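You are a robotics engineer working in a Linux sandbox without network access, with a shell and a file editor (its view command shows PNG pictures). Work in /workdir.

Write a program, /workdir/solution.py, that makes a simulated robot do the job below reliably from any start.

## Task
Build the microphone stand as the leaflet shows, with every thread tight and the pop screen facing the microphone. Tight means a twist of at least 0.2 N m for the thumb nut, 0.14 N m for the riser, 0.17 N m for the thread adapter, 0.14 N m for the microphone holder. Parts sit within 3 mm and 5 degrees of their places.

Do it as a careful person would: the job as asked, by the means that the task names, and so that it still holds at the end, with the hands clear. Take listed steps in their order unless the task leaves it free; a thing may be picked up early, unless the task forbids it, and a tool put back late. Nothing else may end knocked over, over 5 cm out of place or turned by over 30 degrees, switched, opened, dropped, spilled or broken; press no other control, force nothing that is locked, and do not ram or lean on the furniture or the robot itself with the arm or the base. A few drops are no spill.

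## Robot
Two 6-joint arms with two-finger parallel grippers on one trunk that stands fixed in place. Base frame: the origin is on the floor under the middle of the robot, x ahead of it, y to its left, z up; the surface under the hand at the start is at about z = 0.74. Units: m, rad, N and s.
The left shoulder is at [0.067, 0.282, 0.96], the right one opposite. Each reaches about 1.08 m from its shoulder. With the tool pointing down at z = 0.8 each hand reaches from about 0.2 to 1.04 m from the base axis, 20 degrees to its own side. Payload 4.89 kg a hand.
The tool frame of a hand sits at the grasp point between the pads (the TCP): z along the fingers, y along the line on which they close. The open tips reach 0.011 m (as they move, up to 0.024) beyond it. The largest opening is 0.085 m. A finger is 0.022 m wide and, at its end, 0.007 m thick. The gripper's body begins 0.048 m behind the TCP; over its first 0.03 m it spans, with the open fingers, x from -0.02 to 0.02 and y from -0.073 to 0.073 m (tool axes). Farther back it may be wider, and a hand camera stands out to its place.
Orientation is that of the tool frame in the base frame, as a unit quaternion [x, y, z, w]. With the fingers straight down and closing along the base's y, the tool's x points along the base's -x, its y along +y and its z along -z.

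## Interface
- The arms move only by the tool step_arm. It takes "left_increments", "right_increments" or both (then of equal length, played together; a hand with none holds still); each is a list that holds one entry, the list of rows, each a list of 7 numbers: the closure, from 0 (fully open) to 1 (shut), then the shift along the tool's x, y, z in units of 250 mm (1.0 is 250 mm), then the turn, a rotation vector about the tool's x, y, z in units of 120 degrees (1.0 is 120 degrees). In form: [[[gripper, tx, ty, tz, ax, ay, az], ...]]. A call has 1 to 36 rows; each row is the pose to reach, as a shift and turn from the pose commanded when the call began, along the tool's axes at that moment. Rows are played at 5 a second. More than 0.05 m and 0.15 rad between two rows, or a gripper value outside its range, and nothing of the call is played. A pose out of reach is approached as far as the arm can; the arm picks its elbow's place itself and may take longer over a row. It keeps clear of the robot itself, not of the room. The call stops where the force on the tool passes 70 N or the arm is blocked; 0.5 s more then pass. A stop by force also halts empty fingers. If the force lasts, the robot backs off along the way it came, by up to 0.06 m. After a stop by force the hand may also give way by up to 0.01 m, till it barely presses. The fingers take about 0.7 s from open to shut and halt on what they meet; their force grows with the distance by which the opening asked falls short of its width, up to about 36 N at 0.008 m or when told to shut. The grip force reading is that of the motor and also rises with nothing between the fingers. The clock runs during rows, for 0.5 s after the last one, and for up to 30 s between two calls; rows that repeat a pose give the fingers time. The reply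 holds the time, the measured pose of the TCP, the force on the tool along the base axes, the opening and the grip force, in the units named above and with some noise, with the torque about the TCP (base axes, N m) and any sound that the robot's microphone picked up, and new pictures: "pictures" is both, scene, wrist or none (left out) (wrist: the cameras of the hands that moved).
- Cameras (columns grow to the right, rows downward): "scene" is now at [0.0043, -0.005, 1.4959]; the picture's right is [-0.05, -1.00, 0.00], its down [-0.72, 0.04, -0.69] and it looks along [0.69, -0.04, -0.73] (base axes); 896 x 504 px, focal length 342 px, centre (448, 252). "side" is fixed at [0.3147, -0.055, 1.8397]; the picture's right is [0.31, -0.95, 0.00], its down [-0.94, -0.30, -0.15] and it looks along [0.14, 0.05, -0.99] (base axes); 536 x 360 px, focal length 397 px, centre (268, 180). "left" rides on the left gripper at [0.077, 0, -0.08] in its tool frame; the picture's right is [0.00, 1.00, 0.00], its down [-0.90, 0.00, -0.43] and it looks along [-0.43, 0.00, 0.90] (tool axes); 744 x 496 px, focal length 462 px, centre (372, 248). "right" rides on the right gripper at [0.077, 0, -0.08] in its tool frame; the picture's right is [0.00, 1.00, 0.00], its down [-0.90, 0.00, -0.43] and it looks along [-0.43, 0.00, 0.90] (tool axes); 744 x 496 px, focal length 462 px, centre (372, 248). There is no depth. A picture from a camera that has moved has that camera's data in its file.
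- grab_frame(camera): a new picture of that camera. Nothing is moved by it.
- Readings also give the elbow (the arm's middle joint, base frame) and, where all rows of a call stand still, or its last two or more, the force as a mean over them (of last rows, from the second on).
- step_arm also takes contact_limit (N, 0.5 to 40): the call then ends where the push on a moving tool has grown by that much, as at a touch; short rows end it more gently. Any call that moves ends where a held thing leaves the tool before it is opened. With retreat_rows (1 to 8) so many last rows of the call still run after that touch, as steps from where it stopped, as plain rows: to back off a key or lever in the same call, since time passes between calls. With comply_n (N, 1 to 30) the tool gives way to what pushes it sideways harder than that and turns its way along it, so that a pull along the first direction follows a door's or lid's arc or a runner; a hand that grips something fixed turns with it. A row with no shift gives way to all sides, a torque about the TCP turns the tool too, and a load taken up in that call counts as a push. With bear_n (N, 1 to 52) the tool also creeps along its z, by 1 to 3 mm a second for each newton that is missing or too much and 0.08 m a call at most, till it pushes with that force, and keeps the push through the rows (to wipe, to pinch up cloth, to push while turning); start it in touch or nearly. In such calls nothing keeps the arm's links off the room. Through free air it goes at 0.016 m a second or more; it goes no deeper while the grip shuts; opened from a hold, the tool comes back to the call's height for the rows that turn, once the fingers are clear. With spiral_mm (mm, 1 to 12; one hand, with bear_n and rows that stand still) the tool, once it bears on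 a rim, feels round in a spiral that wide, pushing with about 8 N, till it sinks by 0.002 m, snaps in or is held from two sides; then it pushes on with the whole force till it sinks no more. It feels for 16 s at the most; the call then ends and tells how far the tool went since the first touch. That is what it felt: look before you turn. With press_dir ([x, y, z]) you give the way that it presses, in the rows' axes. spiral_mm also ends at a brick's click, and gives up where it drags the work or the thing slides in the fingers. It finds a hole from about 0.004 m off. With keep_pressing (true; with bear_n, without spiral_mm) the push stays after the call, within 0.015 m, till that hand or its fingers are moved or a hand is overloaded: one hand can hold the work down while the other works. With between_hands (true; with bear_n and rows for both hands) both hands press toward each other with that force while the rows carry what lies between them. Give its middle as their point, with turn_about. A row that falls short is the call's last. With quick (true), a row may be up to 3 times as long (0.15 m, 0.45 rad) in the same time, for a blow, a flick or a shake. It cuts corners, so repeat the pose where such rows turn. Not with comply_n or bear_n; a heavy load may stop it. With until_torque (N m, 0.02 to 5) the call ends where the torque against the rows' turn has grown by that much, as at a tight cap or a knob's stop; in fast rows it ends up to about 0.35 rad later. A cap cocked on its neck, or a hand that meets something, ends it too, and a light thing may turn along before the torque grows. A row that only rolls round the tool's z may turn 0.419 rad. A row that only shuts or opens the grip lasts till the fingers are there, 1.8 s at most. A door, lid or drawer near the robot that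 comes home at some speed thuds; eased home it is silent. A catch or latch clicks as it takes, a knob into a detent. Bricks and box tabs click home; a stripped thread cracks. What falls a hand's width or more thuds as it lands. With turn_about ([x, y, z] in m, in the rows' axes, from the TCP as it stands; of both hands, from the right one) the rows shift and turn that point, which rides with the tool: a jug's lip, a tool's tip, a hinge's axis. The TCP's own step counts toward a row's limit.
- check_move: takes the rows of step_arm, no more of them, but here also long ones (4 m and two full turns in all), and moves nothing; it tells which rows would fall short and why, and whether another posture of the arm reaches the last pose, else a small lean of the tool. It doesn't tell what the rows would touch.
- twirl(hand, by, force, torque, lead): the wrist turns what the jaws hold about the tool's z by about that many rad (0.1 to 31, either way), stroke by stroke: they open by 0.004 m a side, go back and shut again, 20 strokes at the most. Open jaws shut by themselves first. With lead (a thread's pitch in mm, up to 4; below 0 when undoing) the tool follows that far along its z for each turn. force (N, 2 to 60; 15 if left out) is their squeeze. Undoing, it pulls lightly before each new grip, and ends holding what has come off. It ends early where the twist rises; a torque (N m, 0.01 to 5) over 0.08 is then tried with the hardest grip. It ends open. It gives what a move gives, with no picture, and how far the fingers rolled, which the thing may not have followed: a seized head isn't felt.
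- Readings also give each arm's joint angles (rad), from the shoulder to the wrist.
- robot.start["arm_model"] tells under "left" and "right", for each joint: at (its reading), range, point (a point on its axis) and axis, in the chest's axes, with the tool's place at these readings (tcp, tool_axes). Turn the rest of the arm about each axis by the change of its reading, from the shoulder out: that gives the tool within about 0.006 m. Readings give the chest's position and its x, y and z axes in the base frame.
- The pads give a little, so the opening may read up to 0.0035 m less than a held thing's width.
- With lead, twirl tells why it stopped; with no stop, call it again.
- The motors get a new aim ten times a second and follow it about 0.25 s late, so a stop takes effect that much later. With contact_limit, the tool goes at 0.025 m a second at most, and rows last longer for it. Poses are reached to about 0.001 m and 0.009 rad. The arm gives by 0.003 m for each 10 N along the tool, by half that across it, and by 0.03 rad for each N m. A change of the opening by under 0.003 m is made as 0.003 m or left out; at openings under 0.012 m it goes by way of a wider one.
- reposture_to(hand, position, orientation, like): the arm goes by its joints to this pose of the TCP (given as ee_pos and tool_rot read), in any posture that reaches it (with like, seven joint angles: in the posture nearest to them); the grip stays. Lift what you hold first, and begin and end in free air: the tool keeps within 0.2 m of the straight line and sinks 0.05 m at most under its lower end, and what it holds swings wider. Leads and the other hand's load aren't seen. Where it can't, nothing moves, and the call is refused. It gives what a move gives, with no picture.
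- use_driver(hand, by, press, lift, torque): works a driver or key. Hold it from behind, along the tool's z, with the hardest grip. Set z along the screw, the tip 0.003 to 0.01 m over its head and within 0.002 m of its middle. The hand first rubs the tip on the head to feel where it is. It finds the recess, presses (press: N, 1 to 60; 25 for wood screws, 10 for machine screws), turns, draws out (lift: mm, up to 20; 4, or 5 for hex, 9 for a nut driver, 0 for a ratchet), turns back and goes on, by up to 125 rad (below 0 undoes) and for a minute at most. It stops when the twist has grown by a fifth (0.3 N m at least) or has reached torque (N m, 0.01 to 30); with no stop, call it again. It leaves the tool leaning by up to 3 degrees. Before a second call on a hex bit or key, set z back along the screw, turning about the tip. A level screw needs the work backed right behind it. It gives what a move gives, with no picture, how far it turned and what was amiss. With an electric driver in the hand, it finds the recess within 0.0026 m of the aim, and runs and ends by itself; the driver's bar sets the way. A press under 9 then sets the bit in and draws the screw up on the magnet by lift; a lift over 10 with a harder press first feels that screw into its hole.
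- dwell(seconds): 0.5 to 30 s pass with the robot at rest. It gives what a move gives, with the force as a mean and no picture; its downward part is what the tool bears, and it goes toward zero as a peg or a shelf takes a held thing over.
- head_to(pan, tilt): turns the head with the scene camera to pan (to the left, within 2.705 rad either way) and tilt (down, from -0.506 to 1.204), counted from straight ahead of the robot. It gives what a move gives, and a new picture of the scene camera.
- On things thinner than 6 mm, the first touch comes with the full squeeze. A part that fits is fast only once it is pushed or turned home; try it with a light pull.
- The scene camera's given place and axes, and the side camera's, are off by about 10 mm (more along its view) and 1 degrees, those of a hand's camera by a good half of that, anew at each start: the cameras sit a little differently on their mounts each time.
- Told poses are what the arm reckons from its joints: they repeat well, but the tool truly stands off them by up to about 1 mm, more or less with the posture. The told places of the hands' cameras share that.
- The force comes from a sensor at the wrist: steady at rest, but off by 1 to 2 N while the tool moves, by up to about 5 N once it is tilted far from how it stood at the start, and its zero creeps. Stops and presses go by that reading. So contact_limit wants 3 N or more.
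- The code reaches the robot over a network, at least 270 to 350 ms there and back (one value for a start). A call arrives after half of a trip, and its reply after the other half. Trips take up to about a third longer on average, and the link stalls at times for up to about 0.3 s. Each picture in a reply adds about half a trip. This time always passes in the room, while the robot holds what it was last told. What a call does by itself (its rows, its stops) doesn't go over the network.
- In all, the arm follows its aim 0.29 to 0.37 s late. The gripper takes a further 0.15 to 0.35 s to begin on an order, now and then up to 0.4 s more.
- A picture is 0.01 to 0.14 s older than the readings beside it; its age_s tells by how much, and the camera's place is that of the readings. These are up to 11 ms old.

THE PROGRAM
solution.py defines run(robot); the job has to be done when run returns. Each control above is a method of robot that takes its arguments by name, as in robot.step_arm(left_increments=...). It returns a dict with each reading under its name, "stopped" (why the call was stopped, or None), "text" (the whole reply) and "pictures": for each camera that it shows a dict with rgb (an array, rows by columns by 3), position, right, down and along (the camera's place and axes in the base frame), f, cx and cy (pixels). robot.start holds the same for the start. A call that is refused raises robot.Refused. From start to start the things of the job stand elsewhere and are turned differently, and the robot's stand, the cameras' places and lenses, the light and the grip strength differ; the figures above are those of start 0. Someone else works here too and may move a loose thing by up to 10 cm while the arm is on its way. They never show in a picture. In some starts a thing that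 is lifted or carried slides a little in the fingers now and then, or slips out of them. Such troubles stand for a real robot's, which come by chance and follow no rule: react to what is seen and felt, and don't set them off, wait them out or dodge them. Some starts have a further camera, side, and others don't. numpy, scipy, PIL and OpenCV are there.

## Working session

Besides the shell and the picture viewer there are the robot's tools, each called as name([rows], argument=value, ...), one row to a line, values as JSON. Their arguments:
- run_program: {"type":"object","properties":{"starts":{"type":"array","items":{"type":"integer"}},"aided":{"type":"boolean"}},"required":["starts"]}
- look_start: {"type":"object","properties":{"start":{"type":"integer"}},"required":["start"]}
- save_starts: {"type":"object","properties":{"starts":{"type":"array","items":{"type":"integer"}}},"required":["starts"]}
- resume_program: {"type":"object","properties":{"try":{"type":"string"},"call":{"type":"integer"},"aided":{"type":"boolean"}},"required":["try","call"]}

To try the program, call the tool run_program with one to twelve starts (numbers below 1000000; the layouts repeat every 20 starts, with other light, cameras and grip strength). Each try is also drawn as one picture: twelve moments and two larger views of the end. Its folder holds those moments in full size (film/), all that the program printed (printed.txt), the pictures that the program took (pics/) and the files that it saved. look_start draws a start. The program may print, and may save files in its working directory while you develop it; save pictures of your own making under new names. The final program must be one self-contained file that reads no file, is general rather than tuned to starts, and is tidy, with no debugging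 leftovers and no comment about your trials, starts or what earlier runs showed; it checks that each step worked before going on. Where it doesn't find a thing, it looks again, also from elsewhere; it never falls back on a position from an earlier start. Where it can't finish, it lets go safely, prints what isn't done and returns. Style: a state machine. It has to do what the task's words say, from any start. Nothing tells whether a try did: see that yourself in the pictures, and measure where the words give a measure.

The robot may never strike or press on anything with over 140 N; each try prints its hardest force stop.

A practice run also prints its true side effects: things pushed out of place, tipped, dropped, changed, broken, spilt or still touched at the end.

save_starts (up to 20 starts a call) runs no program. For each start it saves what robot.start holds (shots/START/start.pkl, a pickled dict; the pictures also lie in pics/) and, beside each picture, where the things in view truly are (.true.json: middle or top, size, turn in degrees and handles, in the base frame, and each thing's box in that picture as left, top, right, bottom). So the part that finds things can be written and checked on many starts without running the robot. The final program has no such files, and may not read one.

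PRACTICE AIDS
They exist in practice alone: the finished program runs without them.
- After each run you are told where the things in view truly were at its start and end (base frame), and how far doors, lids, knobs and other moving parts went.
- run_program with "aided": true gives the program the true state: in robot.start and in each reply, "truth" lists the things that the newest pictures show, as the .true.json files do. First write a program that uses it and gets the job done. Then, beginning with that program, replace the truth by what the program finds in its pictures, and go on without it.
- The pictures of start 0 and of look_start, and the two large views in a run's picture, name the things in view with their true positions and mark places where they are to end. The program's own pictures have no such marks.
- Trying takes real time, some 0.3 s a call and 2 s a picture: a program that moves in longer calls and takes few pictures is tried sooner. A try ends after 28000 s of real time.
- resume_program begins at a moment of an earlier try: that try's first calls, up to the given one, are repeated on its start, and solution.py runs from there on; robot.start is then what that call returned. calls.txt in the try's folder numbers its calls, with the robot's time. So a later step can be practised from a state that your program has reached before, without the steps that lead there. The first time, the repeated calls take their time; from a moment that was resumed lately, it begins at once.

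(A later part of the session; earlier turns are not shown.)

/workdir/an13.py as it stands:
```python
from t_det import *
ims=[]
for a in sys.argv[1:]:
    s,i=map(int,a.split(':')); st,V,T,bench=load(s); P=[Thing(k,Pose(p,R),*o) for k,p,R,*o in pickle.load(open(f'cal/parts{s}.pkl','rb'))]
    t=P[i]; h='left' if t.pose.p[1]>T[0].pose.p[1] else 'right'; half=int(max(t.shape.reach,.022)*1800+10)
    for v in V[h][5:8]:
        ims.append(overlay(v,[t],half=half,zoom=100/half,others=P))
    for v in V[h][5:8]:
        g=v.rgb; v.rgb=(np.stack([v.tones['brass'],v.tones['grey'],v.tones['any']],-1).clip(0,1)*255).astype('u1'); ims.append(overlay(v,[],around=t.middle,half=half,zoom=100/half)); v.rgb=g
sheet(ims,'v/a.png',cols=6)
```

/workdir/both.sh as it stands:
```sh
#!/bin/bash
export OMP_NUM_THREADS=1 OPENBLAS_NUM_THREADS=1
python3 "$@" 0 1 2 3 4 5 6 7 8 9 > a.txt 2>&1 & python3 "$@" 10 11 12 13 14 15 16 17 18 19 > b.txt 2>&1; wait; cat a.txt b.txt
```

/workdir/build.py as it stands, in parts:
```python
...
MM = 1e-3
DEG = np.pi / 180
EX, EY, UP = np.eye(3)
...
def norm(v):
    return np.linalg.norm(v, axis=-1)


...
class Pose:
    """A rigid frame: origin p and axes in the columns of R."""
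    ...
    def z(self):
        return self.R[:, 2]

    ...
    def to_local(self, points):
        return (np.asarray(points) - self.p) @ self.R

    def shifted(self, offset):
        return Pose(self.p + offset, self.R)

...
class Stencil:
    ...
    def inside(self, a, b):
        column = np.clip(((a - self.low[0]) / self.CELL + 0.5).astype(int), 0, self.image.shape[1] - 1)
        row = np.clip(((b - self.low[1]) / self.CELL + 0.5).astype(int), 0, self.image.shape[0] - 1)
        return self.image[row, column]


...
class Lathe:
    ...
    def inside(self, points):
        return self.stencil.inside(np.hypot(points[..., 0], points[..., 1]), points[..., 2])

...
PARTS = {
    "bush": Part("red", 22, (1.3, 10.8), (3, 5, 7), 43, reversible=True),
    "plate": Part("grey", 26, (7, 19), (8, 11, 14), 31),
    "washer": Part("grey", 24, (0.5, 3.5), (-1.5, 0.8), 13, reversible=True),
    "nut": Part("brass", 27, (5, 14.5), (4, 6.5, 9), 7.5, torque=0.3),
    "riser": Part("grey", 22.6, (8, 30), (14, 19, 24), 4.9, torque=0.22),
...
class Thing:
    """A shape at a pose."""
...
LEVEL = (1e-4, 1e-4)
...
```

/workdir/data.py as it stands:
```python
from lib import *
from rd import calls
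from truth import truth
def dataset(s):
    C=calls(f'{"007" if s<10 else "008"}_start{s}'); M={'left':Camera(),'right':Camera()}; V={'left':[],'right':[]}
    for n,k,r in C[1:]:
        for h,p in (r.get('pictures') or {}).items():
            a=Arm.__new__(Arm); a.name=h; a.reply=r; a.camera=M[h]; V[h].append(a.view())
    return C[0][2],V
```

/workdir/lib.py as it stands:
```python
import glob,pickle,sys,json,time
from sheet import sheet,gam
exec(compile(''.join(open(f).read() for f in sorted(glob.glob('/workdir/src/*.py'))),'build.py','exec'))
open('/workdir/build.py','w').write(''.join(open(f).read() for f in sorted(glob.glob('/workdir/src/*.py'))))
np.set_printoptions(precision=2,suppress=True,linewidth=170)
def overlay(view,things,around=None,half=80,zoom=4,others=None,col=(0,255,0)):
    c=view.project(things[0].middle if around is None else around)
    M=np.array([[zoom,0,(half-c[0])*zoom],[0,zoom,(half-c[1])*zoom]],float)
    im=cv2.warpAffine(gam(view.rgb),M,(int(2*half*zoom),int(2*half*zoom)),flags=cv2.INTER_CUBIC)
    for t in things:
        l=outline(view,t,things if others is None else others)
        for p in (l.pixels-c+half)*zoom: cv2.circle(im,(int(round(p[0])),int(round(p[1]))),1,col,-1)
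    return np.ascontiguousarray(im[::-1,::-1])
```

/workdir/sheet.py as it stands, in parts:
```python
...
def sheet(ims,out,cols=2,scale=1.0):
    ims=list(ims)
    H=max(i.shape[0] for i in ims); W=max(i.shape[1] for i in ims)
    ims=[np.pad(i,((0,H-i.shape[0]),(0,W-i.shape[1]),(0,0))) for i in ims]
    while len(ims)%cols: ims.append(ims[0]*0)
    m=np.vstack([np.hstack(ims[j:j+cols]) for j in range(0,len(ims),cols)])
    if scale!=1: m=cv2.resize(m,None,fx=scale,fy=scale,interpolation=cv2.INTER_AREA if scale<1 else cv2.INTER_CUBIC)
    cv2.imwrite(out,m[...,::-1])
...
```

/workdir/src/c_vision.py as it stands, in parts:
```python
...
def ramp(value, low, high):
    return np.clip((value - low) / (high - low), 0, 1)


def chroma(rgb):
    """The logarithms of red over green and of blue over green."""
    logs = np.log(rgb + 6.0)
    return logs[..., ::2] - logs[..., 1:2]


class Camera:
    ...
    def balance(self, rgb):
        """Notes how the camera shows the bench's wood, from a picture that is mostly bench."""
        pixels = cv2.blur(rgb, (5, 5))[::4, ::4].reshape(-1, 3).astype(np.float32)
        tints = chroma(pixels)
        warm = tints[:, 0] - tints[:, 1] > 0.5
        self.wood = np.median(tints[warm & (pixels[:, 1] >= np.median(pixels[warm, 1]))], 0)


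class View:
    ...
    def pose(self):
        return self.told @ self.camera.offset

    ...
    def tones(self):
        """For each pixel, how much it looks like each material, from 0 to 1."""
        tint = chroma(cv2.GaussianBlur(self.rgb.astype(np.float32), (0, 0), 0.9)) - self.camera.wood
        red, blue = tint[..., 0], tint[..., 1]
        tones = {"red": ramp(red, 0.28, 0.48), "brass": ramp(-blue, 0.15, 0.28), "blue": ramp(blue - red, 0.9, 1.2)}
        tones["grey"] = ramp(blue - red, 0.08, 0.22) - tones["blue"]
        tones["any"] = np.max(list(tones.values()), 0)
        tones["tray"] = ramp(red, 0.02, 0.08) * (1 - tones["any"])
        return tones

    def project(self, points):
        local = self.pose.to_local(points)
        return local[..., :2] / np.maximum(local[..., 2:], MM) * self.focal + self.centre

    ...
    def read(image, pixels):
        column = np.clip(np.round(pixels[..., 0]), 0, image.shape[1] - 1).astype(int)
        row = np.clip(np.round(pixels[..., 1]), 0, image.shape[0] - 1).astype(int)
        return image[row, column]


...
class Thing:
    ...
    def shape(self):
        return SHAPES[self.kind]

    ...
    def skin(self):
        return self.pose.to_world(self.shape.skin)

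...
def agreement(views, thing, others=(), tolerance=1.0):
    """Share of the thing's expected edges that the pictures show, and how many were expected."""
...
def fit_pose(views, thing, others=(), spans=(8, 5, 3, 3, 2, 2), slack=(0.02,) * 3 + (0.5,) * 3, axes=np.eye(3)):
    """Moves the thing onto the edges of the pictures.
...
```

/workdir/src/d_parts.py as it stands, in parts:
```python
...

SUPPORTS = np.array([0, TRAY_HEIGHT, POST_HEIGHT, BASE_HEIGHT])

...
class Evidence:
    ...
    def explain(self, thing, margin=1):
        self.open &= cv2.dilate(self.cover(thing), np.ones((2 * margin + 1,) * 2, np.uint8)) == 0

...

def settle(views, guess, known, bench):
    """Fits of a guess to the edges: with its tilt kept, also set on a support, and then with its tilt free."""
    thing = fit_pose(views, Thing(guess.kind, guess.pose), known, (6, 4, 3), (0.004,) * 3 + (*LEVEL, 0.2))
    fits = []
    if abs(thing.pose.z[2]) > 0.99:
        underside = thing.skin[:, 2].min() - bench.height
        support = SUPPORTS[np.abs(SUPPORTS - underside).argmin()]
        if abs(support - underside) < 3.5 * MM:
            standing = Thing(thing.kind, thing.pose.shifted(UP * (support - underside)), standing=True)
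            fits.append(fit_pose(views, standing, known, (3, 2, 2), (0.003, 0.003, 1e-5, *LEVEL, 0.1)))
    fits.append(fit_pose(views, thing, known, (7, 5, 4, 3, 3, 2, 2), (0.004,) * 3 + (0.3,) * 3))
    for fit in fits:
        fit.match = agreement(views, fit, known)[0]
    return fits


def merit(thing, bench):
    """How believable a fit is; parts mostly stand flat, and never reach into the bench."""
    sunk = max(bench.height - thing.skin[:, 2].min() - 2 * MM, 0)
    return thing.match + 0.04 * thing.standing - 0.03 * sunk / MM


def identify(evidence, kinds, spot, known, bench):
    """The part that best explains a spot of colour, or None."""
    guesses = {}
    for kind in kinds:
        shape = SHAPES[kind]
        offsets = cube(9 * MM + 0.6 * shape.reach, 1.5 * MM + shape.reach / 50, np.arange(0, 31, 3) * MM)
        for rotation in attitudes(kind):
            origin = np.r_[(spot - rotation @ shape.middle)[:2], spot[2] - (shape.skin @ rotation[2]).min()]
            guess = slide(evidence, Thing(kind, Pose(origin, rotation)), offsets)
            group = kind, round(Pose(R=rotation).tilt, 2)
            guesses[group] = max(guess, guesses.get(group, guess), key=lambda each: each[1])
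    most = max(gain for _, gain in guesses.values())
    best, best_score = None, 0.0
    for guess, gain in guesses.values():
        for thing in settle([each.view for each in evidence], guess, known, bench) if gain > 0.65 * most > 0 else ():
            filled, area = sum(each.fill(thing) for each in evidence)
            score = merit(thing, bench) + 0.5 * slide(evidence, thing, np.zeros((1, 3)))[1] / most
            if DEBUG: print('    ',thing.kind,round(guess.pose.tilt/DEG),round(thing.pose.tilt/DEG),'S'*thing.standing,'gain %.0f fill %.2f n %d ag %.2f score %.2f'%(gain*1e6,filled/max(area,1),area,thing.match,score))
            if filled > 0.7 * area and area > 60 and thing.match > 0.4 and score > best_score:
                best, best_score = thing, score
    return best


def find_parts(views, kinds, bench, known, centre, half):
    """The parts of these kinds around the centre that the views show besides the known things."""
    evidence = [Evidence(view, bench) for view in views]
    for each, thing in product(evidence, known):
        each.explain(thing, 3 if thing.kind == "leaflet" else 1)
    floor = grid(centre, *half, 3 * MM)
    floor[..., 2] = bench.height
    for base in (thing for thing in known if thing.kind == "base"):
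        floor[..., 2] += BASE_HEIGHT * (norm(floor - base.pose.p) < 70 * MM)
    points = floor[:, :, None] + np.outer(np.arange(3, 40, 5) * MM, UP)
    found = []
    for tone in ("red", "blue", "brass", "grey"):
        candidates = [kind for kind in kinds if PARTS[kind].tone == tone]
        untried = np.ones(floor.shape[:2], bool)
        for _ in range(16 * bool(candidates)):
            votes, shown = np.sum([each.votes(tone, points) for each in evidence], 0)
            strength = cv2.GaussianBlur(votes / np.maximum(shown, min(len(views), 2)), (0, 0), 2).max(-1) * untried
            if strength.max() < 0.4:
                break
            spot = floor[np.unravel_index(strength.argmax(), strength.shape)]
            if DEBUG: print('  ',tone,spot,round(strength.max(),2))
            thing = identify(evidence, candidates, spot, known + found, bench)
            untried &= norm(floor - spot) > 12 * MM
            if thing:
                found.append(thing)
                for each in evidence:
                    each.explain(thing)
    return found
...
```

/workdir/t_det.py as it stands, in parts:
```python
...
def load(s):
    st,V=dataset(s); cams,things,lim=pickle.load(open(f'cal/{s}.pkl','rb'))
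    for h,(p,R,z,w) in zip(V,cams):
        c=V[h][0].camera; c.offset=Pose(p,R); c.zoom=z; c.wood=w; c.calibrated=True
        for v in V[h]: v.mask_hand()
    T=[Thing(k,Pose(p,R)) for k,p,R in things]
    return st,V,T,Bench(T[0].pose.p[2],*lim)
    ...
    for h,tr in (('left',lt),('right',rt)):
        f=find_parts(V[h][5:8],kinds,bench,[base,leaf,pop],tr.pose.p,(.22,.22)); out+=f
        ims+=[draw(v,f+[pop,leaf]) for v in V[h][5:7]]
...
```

View /workdir/v/b.png

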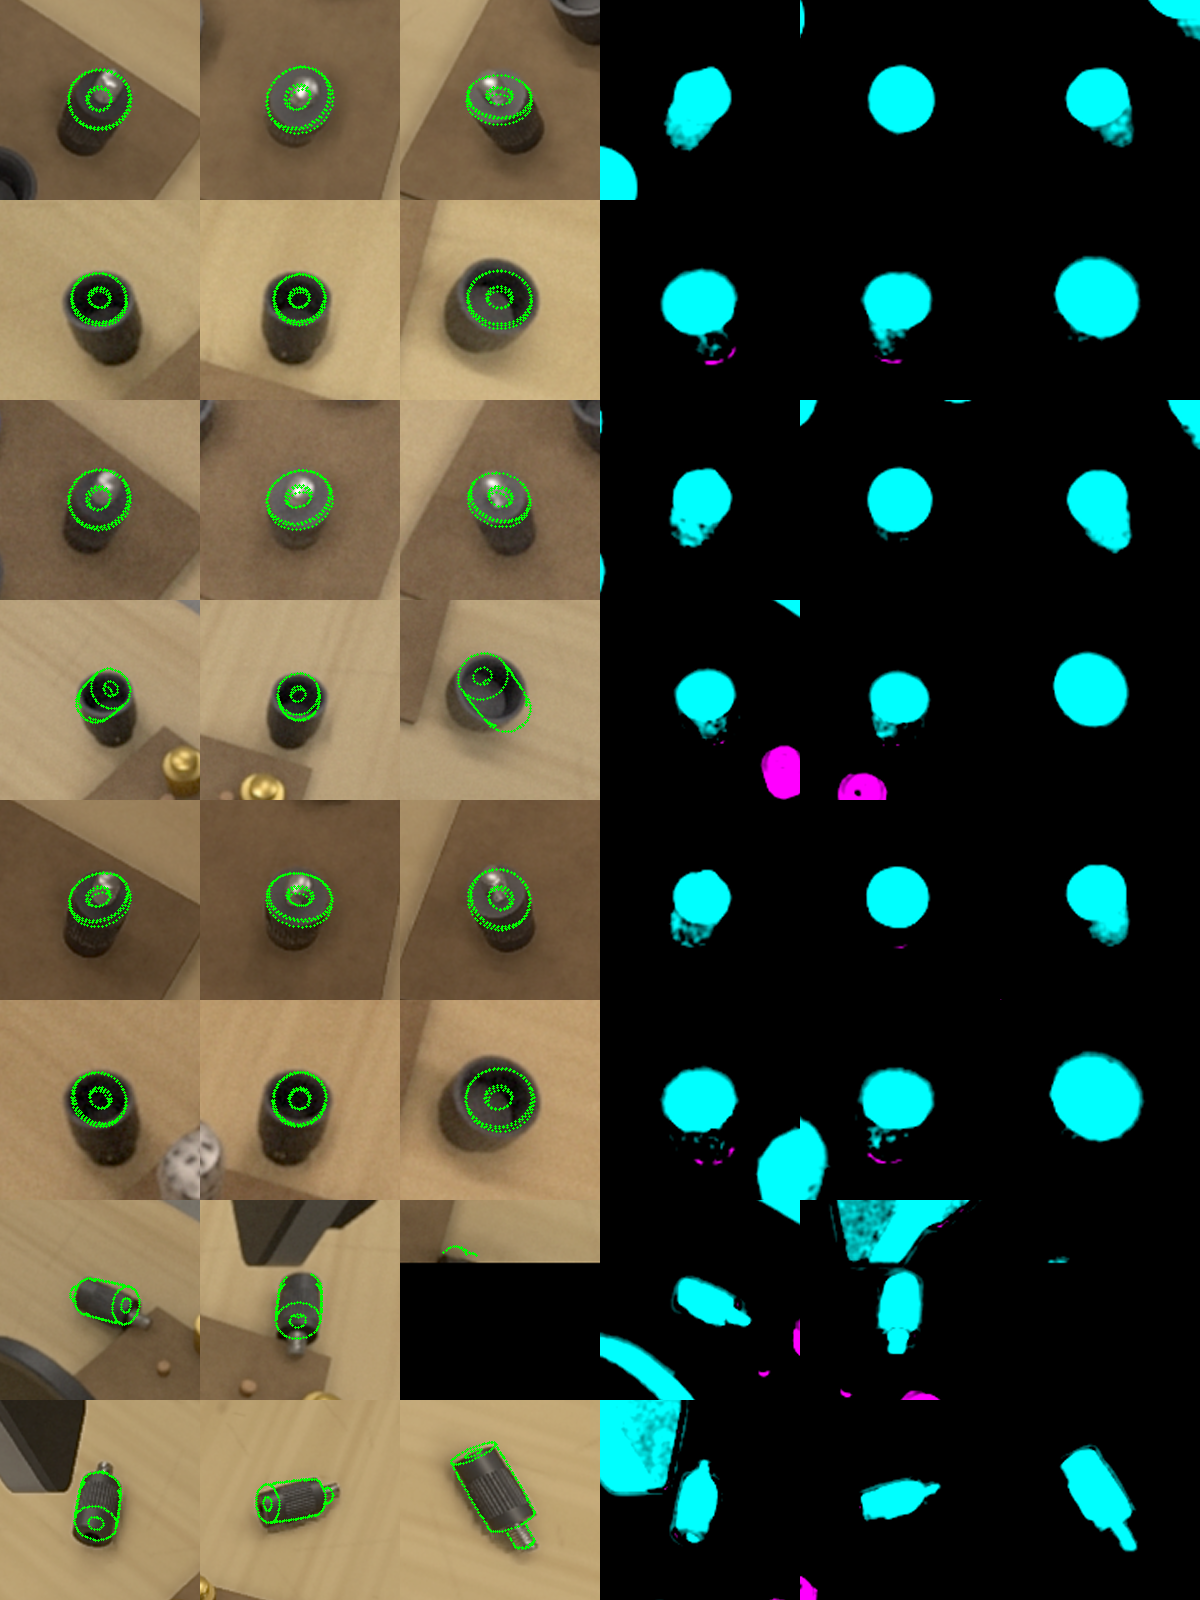

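View /workdir/v/a.png

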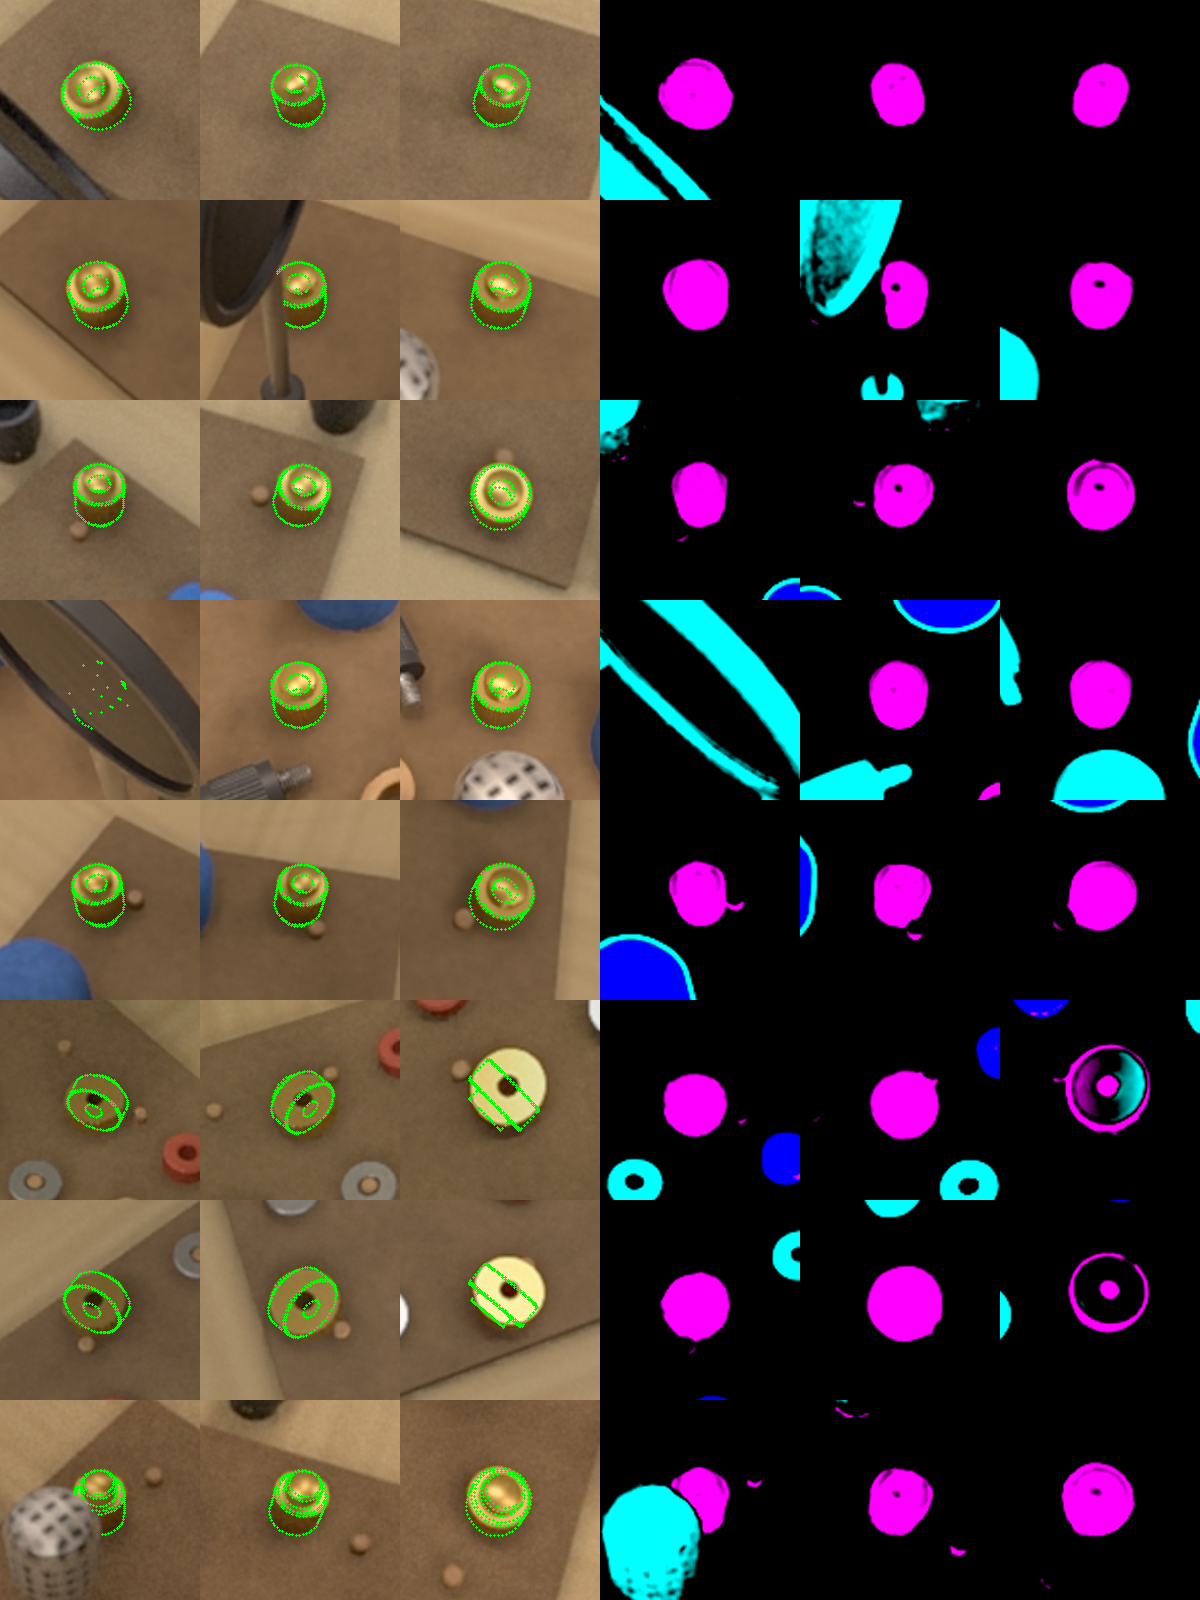

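```bash
cd /workdir && python3 - <<'E'
s=open('src/c_vision.py').read()
a=s.index('        tint = chroma(cv2.GaussianBlur(self.rgb'); b=s.index('    def project(')
s=s[:a]+'''        rgb = cv2.GaussianBlur(self.rgb.astype(np.float32), (0, 0), 0.9)
        red, blue = np.moveaxis(chroma(rgb) - self.camera.wood, -1, 0)
        tones = {"red": ramp(red, 0.28, 0.48), "brass": ramp(-blue, 0.15, 0.28), "blue": ramp(blue - red, 0.9, 1.2)}
        grey = ramp(blue - red, 0.08, 0.22) - tones["blue"]
        tones["tray"] = ramp(red, 0.02, 0.08) * (1 - np.max([grey, *tones.values()], 0))
        glare = ramp(rgb[..., :2].min(-1), 228, 242) * ramp(rgb[..., 1] - rgb[..., 2], 30, 50)
        around = cv2.morphologyEx(cv2.medianBlur(self.rgb[..., 0], 9), cv2.MORPH_CLOSE, np.ones((45, 45), np.uint8))
        dark = ramp(1 - rgb[..., 0] / (around + 1.0), 0.36, 0.5) * (1 - np.maximum(tones["red"], tones["blue"]))
        tones["brass"], tones["grey"] = np.maximum(tones["brass"], glare), np.maximum(grey, dark)
        tones["any"] = np.max([tones[name] for name in ("red", "brass", "blue", "grey")], 0)
        return tones

'''+s[b:]
open('src/c_vision.py','w').write(s)
E
python3 an13.py 0:17 1:16 4:17 9:16 17:18 18:16 1:8 4:8; cp v/a.png v/b.png; python3 - <<'E'
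from t_det import *
ims=[]
for s,h,i in ((1,'right',6),(4,'left',7),(18,'right',5),(9,'right',6)):
    st,V,T,bench=load(s); v=V[h][i]
    ims+=[gam(v.rgb),(np.stack([v.tones['brass'],v.tones['grey'],v.tones['any']],-1).clip(0,1)*255).astype('u1')]
sheet(ims,'v/a.png',scale=.8)
E
```

```text
(no output)
```

View /workdir/v/a.png

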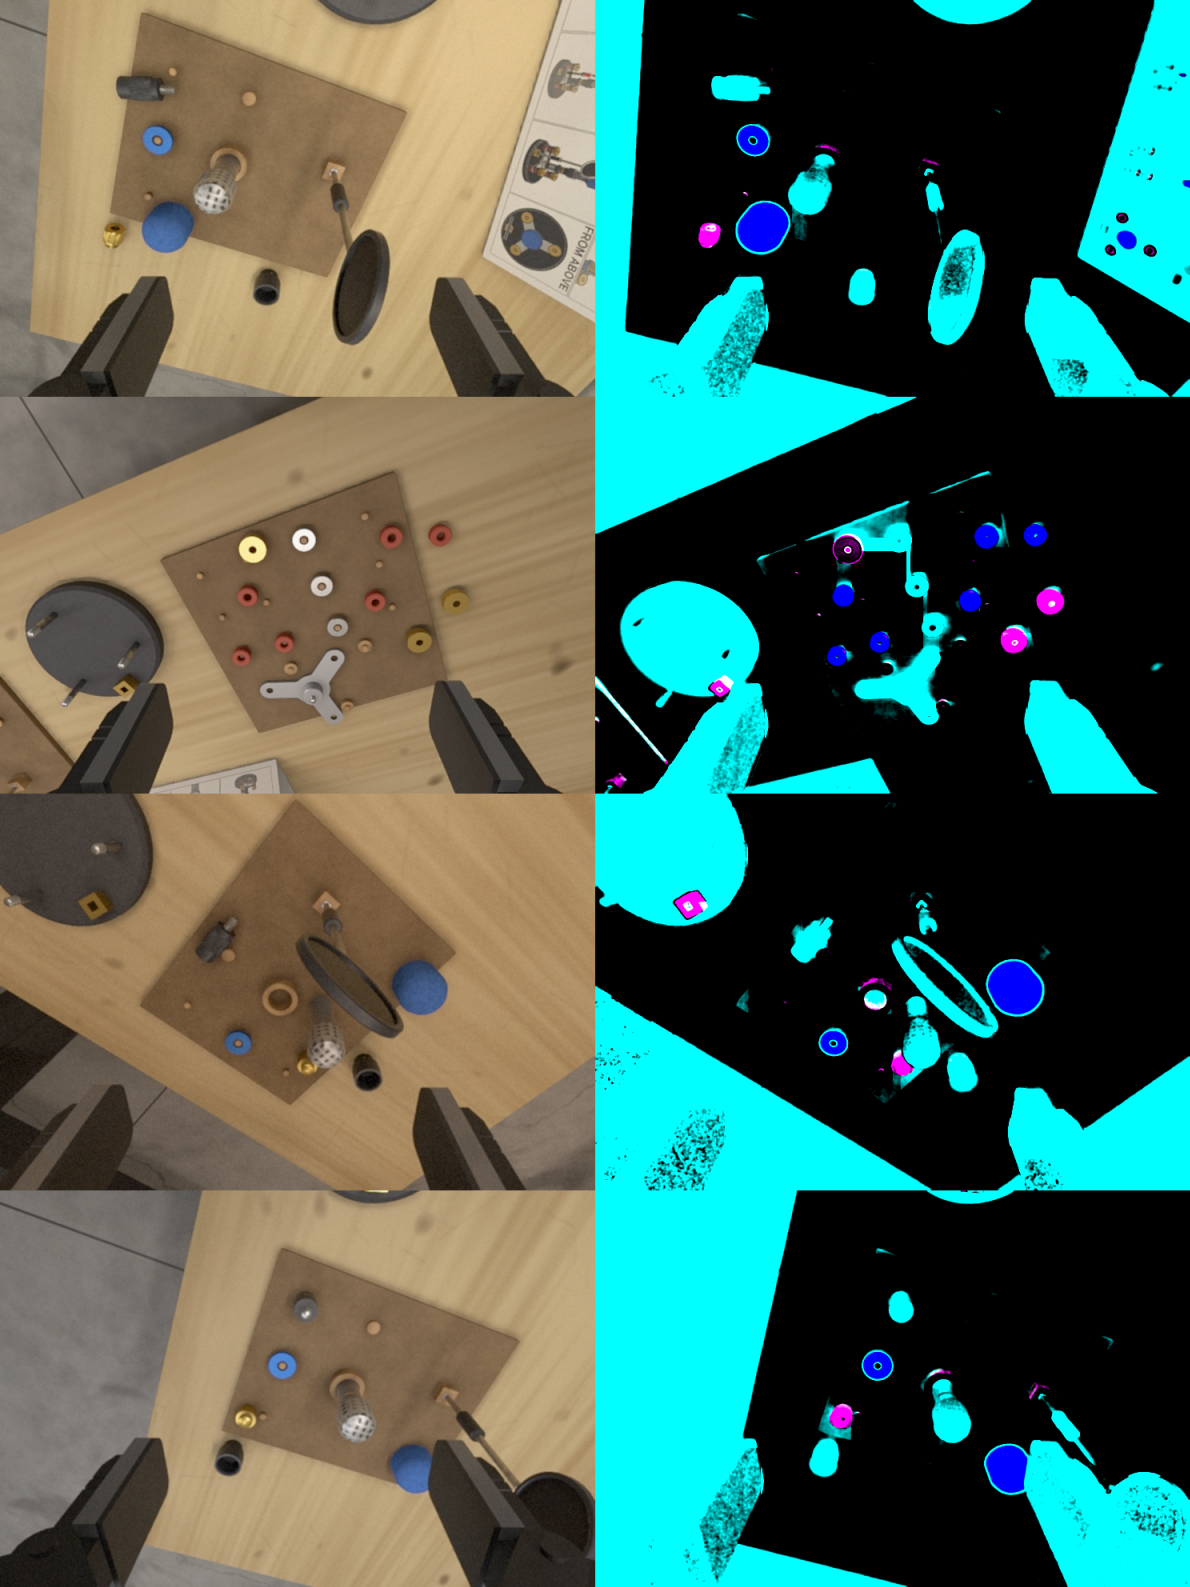

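```bash
cd /workdir && python3 - <<'E'
from t_det import *
for s,i in ((1,8),(4,8)):
    st,V,T,bench=load(s); P=[Thing(k,Pose(p,R),*o) for k,p,R,*o in pickle.load(open(f'cal/parts{s}.pkl','rb'))]
    v=V['left'][7]; c=v.project(P[i].middle).astype(int); print(v.rgb[c[1],c[0]-14:c[0]+15:4].tolist(), v.rgb.reshape(-1,3).max(0), chroma(v.rgb[c[1],c[0]-10].astype(float))-v.camera.wood)
ims=[]
for s,h,i in ((1,'right',6),(4,'left',7),(18,'right',5),(9,'right',6),(0,'right',5),(17,'right',6)):
    st,V,T,bench=load(s); v=V[h][i]; o=V[h][0]
    w=np.median(o.rgb[...,0][(o.tones['any']<.1)&(o.tones['tray']<.1)])
    r=cv2.GaussianBlur(v.rgb[...,0].astype('f4'),(0,0),.9)/w
    tr=r[v.tones['tray']>.9]; wd=r[(v.tones['any']<.1)&(v.tones['tray']<.1)]; print(s,w,np.percentile(tr,[1,5,50,95]),np.percentile(wd,[1,5,50,95]))
    ims.append(cv2.applyColorMap((np.clip(r/.7,0,1)*255).astype('u1'),cv2.COLORMAP_JET)[...,::-1])
sheet(ims,'v/a.png',scale=1)
E
```

```text
[[213, 204, 122], [215, 202, 119], [217, 204, 116], [217, 199, 110], [214, 191, 99], [215, 186, 93], [214, 184, 88], [118, 96, 40]] [225 223 221] [-0.14 -0.03]
[[252, 233, 137], [252, 235, 140], [209, 184, 106], [242, 229, 142], [250, 234, 139], [251, 233, 138], [249, 232, 146], [55, 32, 14]] [255 249 244] [-0.15 -0.1 ]
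1 173.0 [0.36 0.48 0.61 0.7 ] [0.73 0.88 1.03 1.21]
4 156.0 [0.34 0.43 0.54 0.61] [0.55 0.72 0.86 1.03]
18 169.0 [0.27 0.36 0.47 0.55] [0.29 0.71 0.86 0.93]
9 164.0 [0.38 0.48 0.57 0.62] [0.69 0.87 0.98 1.04]
0 155.0 [0.36 0.45 0.57 0.68] [0.74 0.88 1.   1.1 ]
17 141.0 [0.2  0.38 0.53 0.59] [0.64 0.81 0.94 1.01]
```

View /workdir/v/a.png

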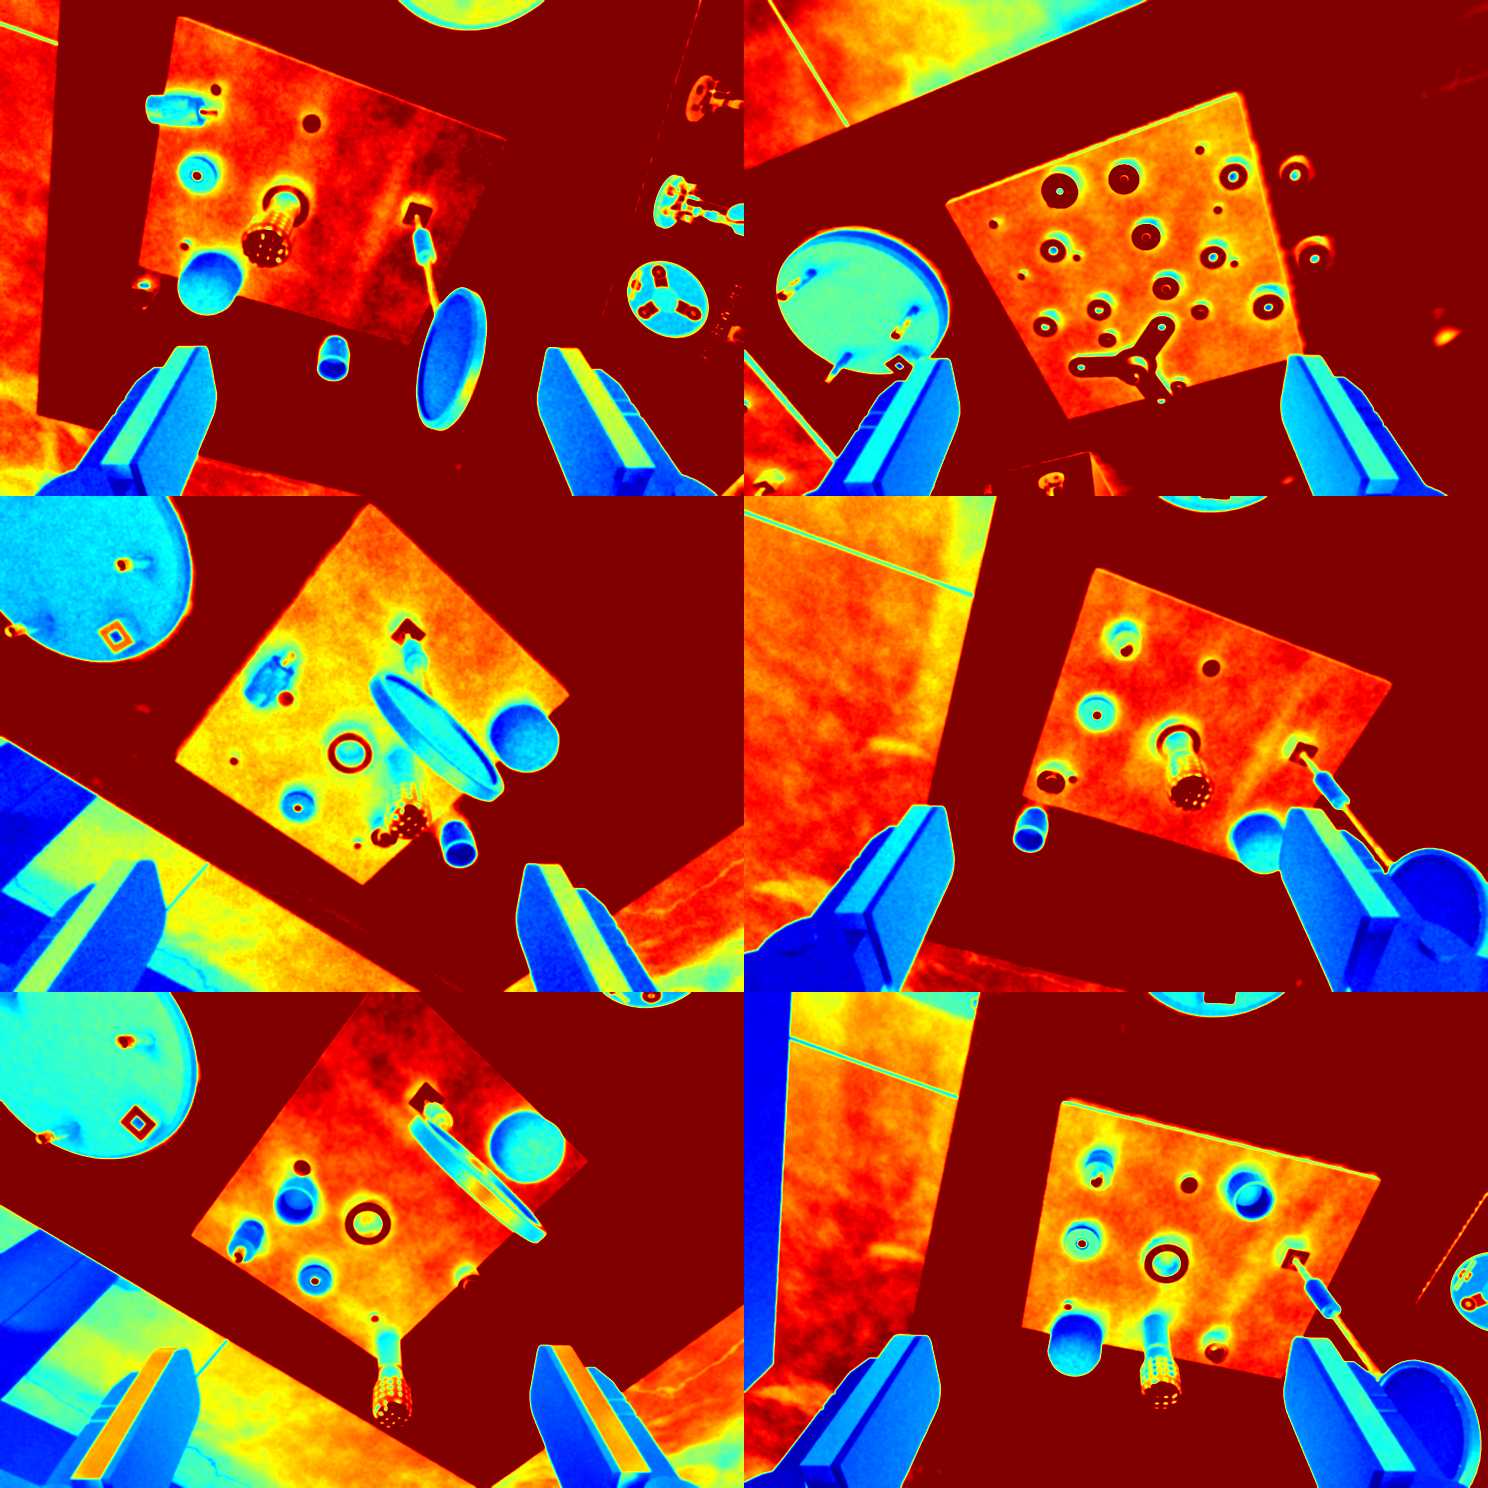

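```bash
cd /workdir && python3 - <<'E'
s=open('src/c_vision.py').read()
a=s.index('        rgb = cv2.GaussianBlur(self.rgb.astype(np.float32), (0, 0), 0.9)'); b=s.index('    def project(')
s=s[:a]+'''        rgb = cv2.GaussianBlur(self.rgb.astype(np.float32), (0, 0), 0.9)
        red, blue = np.moveaxis(chroma(rgb) - chroma(self.camera.wood), -1, 0)
        light = rgb[..., 0] / self.camera.wood[0]
        glare = ramp(light, 1.0, 1.15) * ramp(-red, 0.06, 0.11) * ramp(-blue, -0.15, -0.05)
        dark = ramp(-light, -0.38, -0.27)
        tones = {"red": ramp(red, 0.28, 0.48), "blue": ramp(blue - red, 0.9, 1.2),
                 "brass": np.maximum(ramp(-blue, 0.15, 0.28), glare)}
        tones["grey"] = np.maximum(ramp(blue - red, 0.08, 0.22), 0.35 * dark) * (1 - np.maximum(tones["blue"], glare))
        tones["any"] = np.max([dark, *tones.values()], 0)
        tones["tray"] = ramp(red, 0.02, 0.08) * (1 - tones["any"])
        return tones

'''+s[b:]
s=s.replace("        self.wood = np.median(tints[warm & (pixels[:, 1] >= np.median(pixels[warm, 1]))], 0)","        self.wood = np.median(pixels[warm & (pixels[:, 1] >= np.percentile(pixels[warm, 1], 30))], 0)")
open('src/c_vision.py','w').write(s)
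s=open('src/d_parts.py').read()
a=s.index('def settle('); b=s.index('def identify(')
s=s[:a]+'''def settle(views, guess, known, bench):
    """Fits of a guess to the edges: standing on a support, lying level, and with its tilt free."""
    thing = fit_pose(views, Thing(guess.kind, guess.pose), known, (6, 4, 3, 2), (0.004,) * 3 + (*LEVEL, 0.2))
    fits = [Thing(thing.kind, thing.pose)] if abs(thing.pose.z[2]) < 0.01 else []
    if abs(thing.pose.z[2]) > 0.99:
        underside = thing.skin[:, 2].min() - bench.height
        support = SUPPORTS[np.abs(SUPPORTS - underside).argmin()]
        if abs(support - underside) < 3.5 * MM:
            standing = Thing(thing.kind, thing.pose.shifted(UP * (support - underside)), standing=True)
            fits.append(fit_pose(views, standing, known, (3, 2, 2), (0.003, 0.003, 1e-5, *LEVEL, 0.1)))
    fits.append(fit_pose(views, thing, known, (7, 5, 4, 3, 3, 2, 2), (0.004,) * 3 + (0.3,) * 3))
    for fit in fits:
        fit.match = agreement(views, fit, known)[0]
    return fits


def merit(thing, known, bench):
    """How believable a fit is: parts mostly stand flat, seldom upside down, and neither float nor sink in."""
    def meets(lift):
        points = thing.skin + UP * lift
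        solid = [other.shape.inside(other.pose.to_local(points)) for other in known
                 if norm(other.middle - thing.middle) < other.shape.reach + thing.shape.reach]
        return np.any([points[:, 2] < bench.height, *solid], 0).sum()

    sunk = (meets(2.5 * MM) > 2) + (meets(4.5 * MM) > 2)
    flipped = thing.pose.tilt > 130 * DEG and not PARTS[thing.kind].reversible
    return thing.match + 0.05 * thing.standing - 0.06 * flipped - 0.1 * sunk - 0.06 * (meets(-3 * MM) == 0)


'''+s[b:]
s=s.replace("merit(thing, bench) +","merit(thing, known, bench) +")
s=s.replace("        each.explain(thing, 3 if thing.kind == \"leaflet\" else 1)","        if thing.kind not in TRAYS:\n            each.explain(thing, 3 if thing.kind == \"leaflet\" else 1)")
s=s.replace("SUPPORTS = ","TRAYS = (\"washer tray\", \"collar tray\")\nSUPPORTS = ")
s=s.replace("group = kind, round(Pose(R=rotation).tilt, 2)","lying = abs(rotation[2, 2]) < 0.01\n            group = kind, round(rotation[2, 2], 2), lying and rotation[0, 2] > 0, lying and rotation[1, 2] > 0")
open('src/d_parts.py','w').write(s)
s=open('t_det.py').read()
s=s.replace("[base,leaf,pop]","[base,leaf,pop,lt,rt]")
open('t_det.py','w').write(s)
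E
./both.sh t_cal.py | grep -c "True.*True"; time ./both.sh t_det.py
```

```text
0
Still running in the background as job /tmp/bash_jobs.1000/8b3bcbe8de13 (pid 3075).
```

```bash
cd /workdir && kill -- -$(cat /tmp/bash_jobs.1000/8b3bcbe8de13/pid); sleep 1; timeout 100 python3 t_cal.py 0 2>&1 | tail -8
```

```text
Traceback (most recent call last):
  File "/workdir/t_cal.py", line 24, in <module>
    V,base,trays,leaf,lim=setup(s)
                          ~~~~~^^^
  File "/workdir/t_cal.py", line 18, in setup
    leaf=find_leaflet(high,bp+[.25,0,0],(.2,.25)); lim=bench_limits(over,bp)
                                                       ^^^^^^^^^^^^
NameError: name 'bench_limits' is not defined
```

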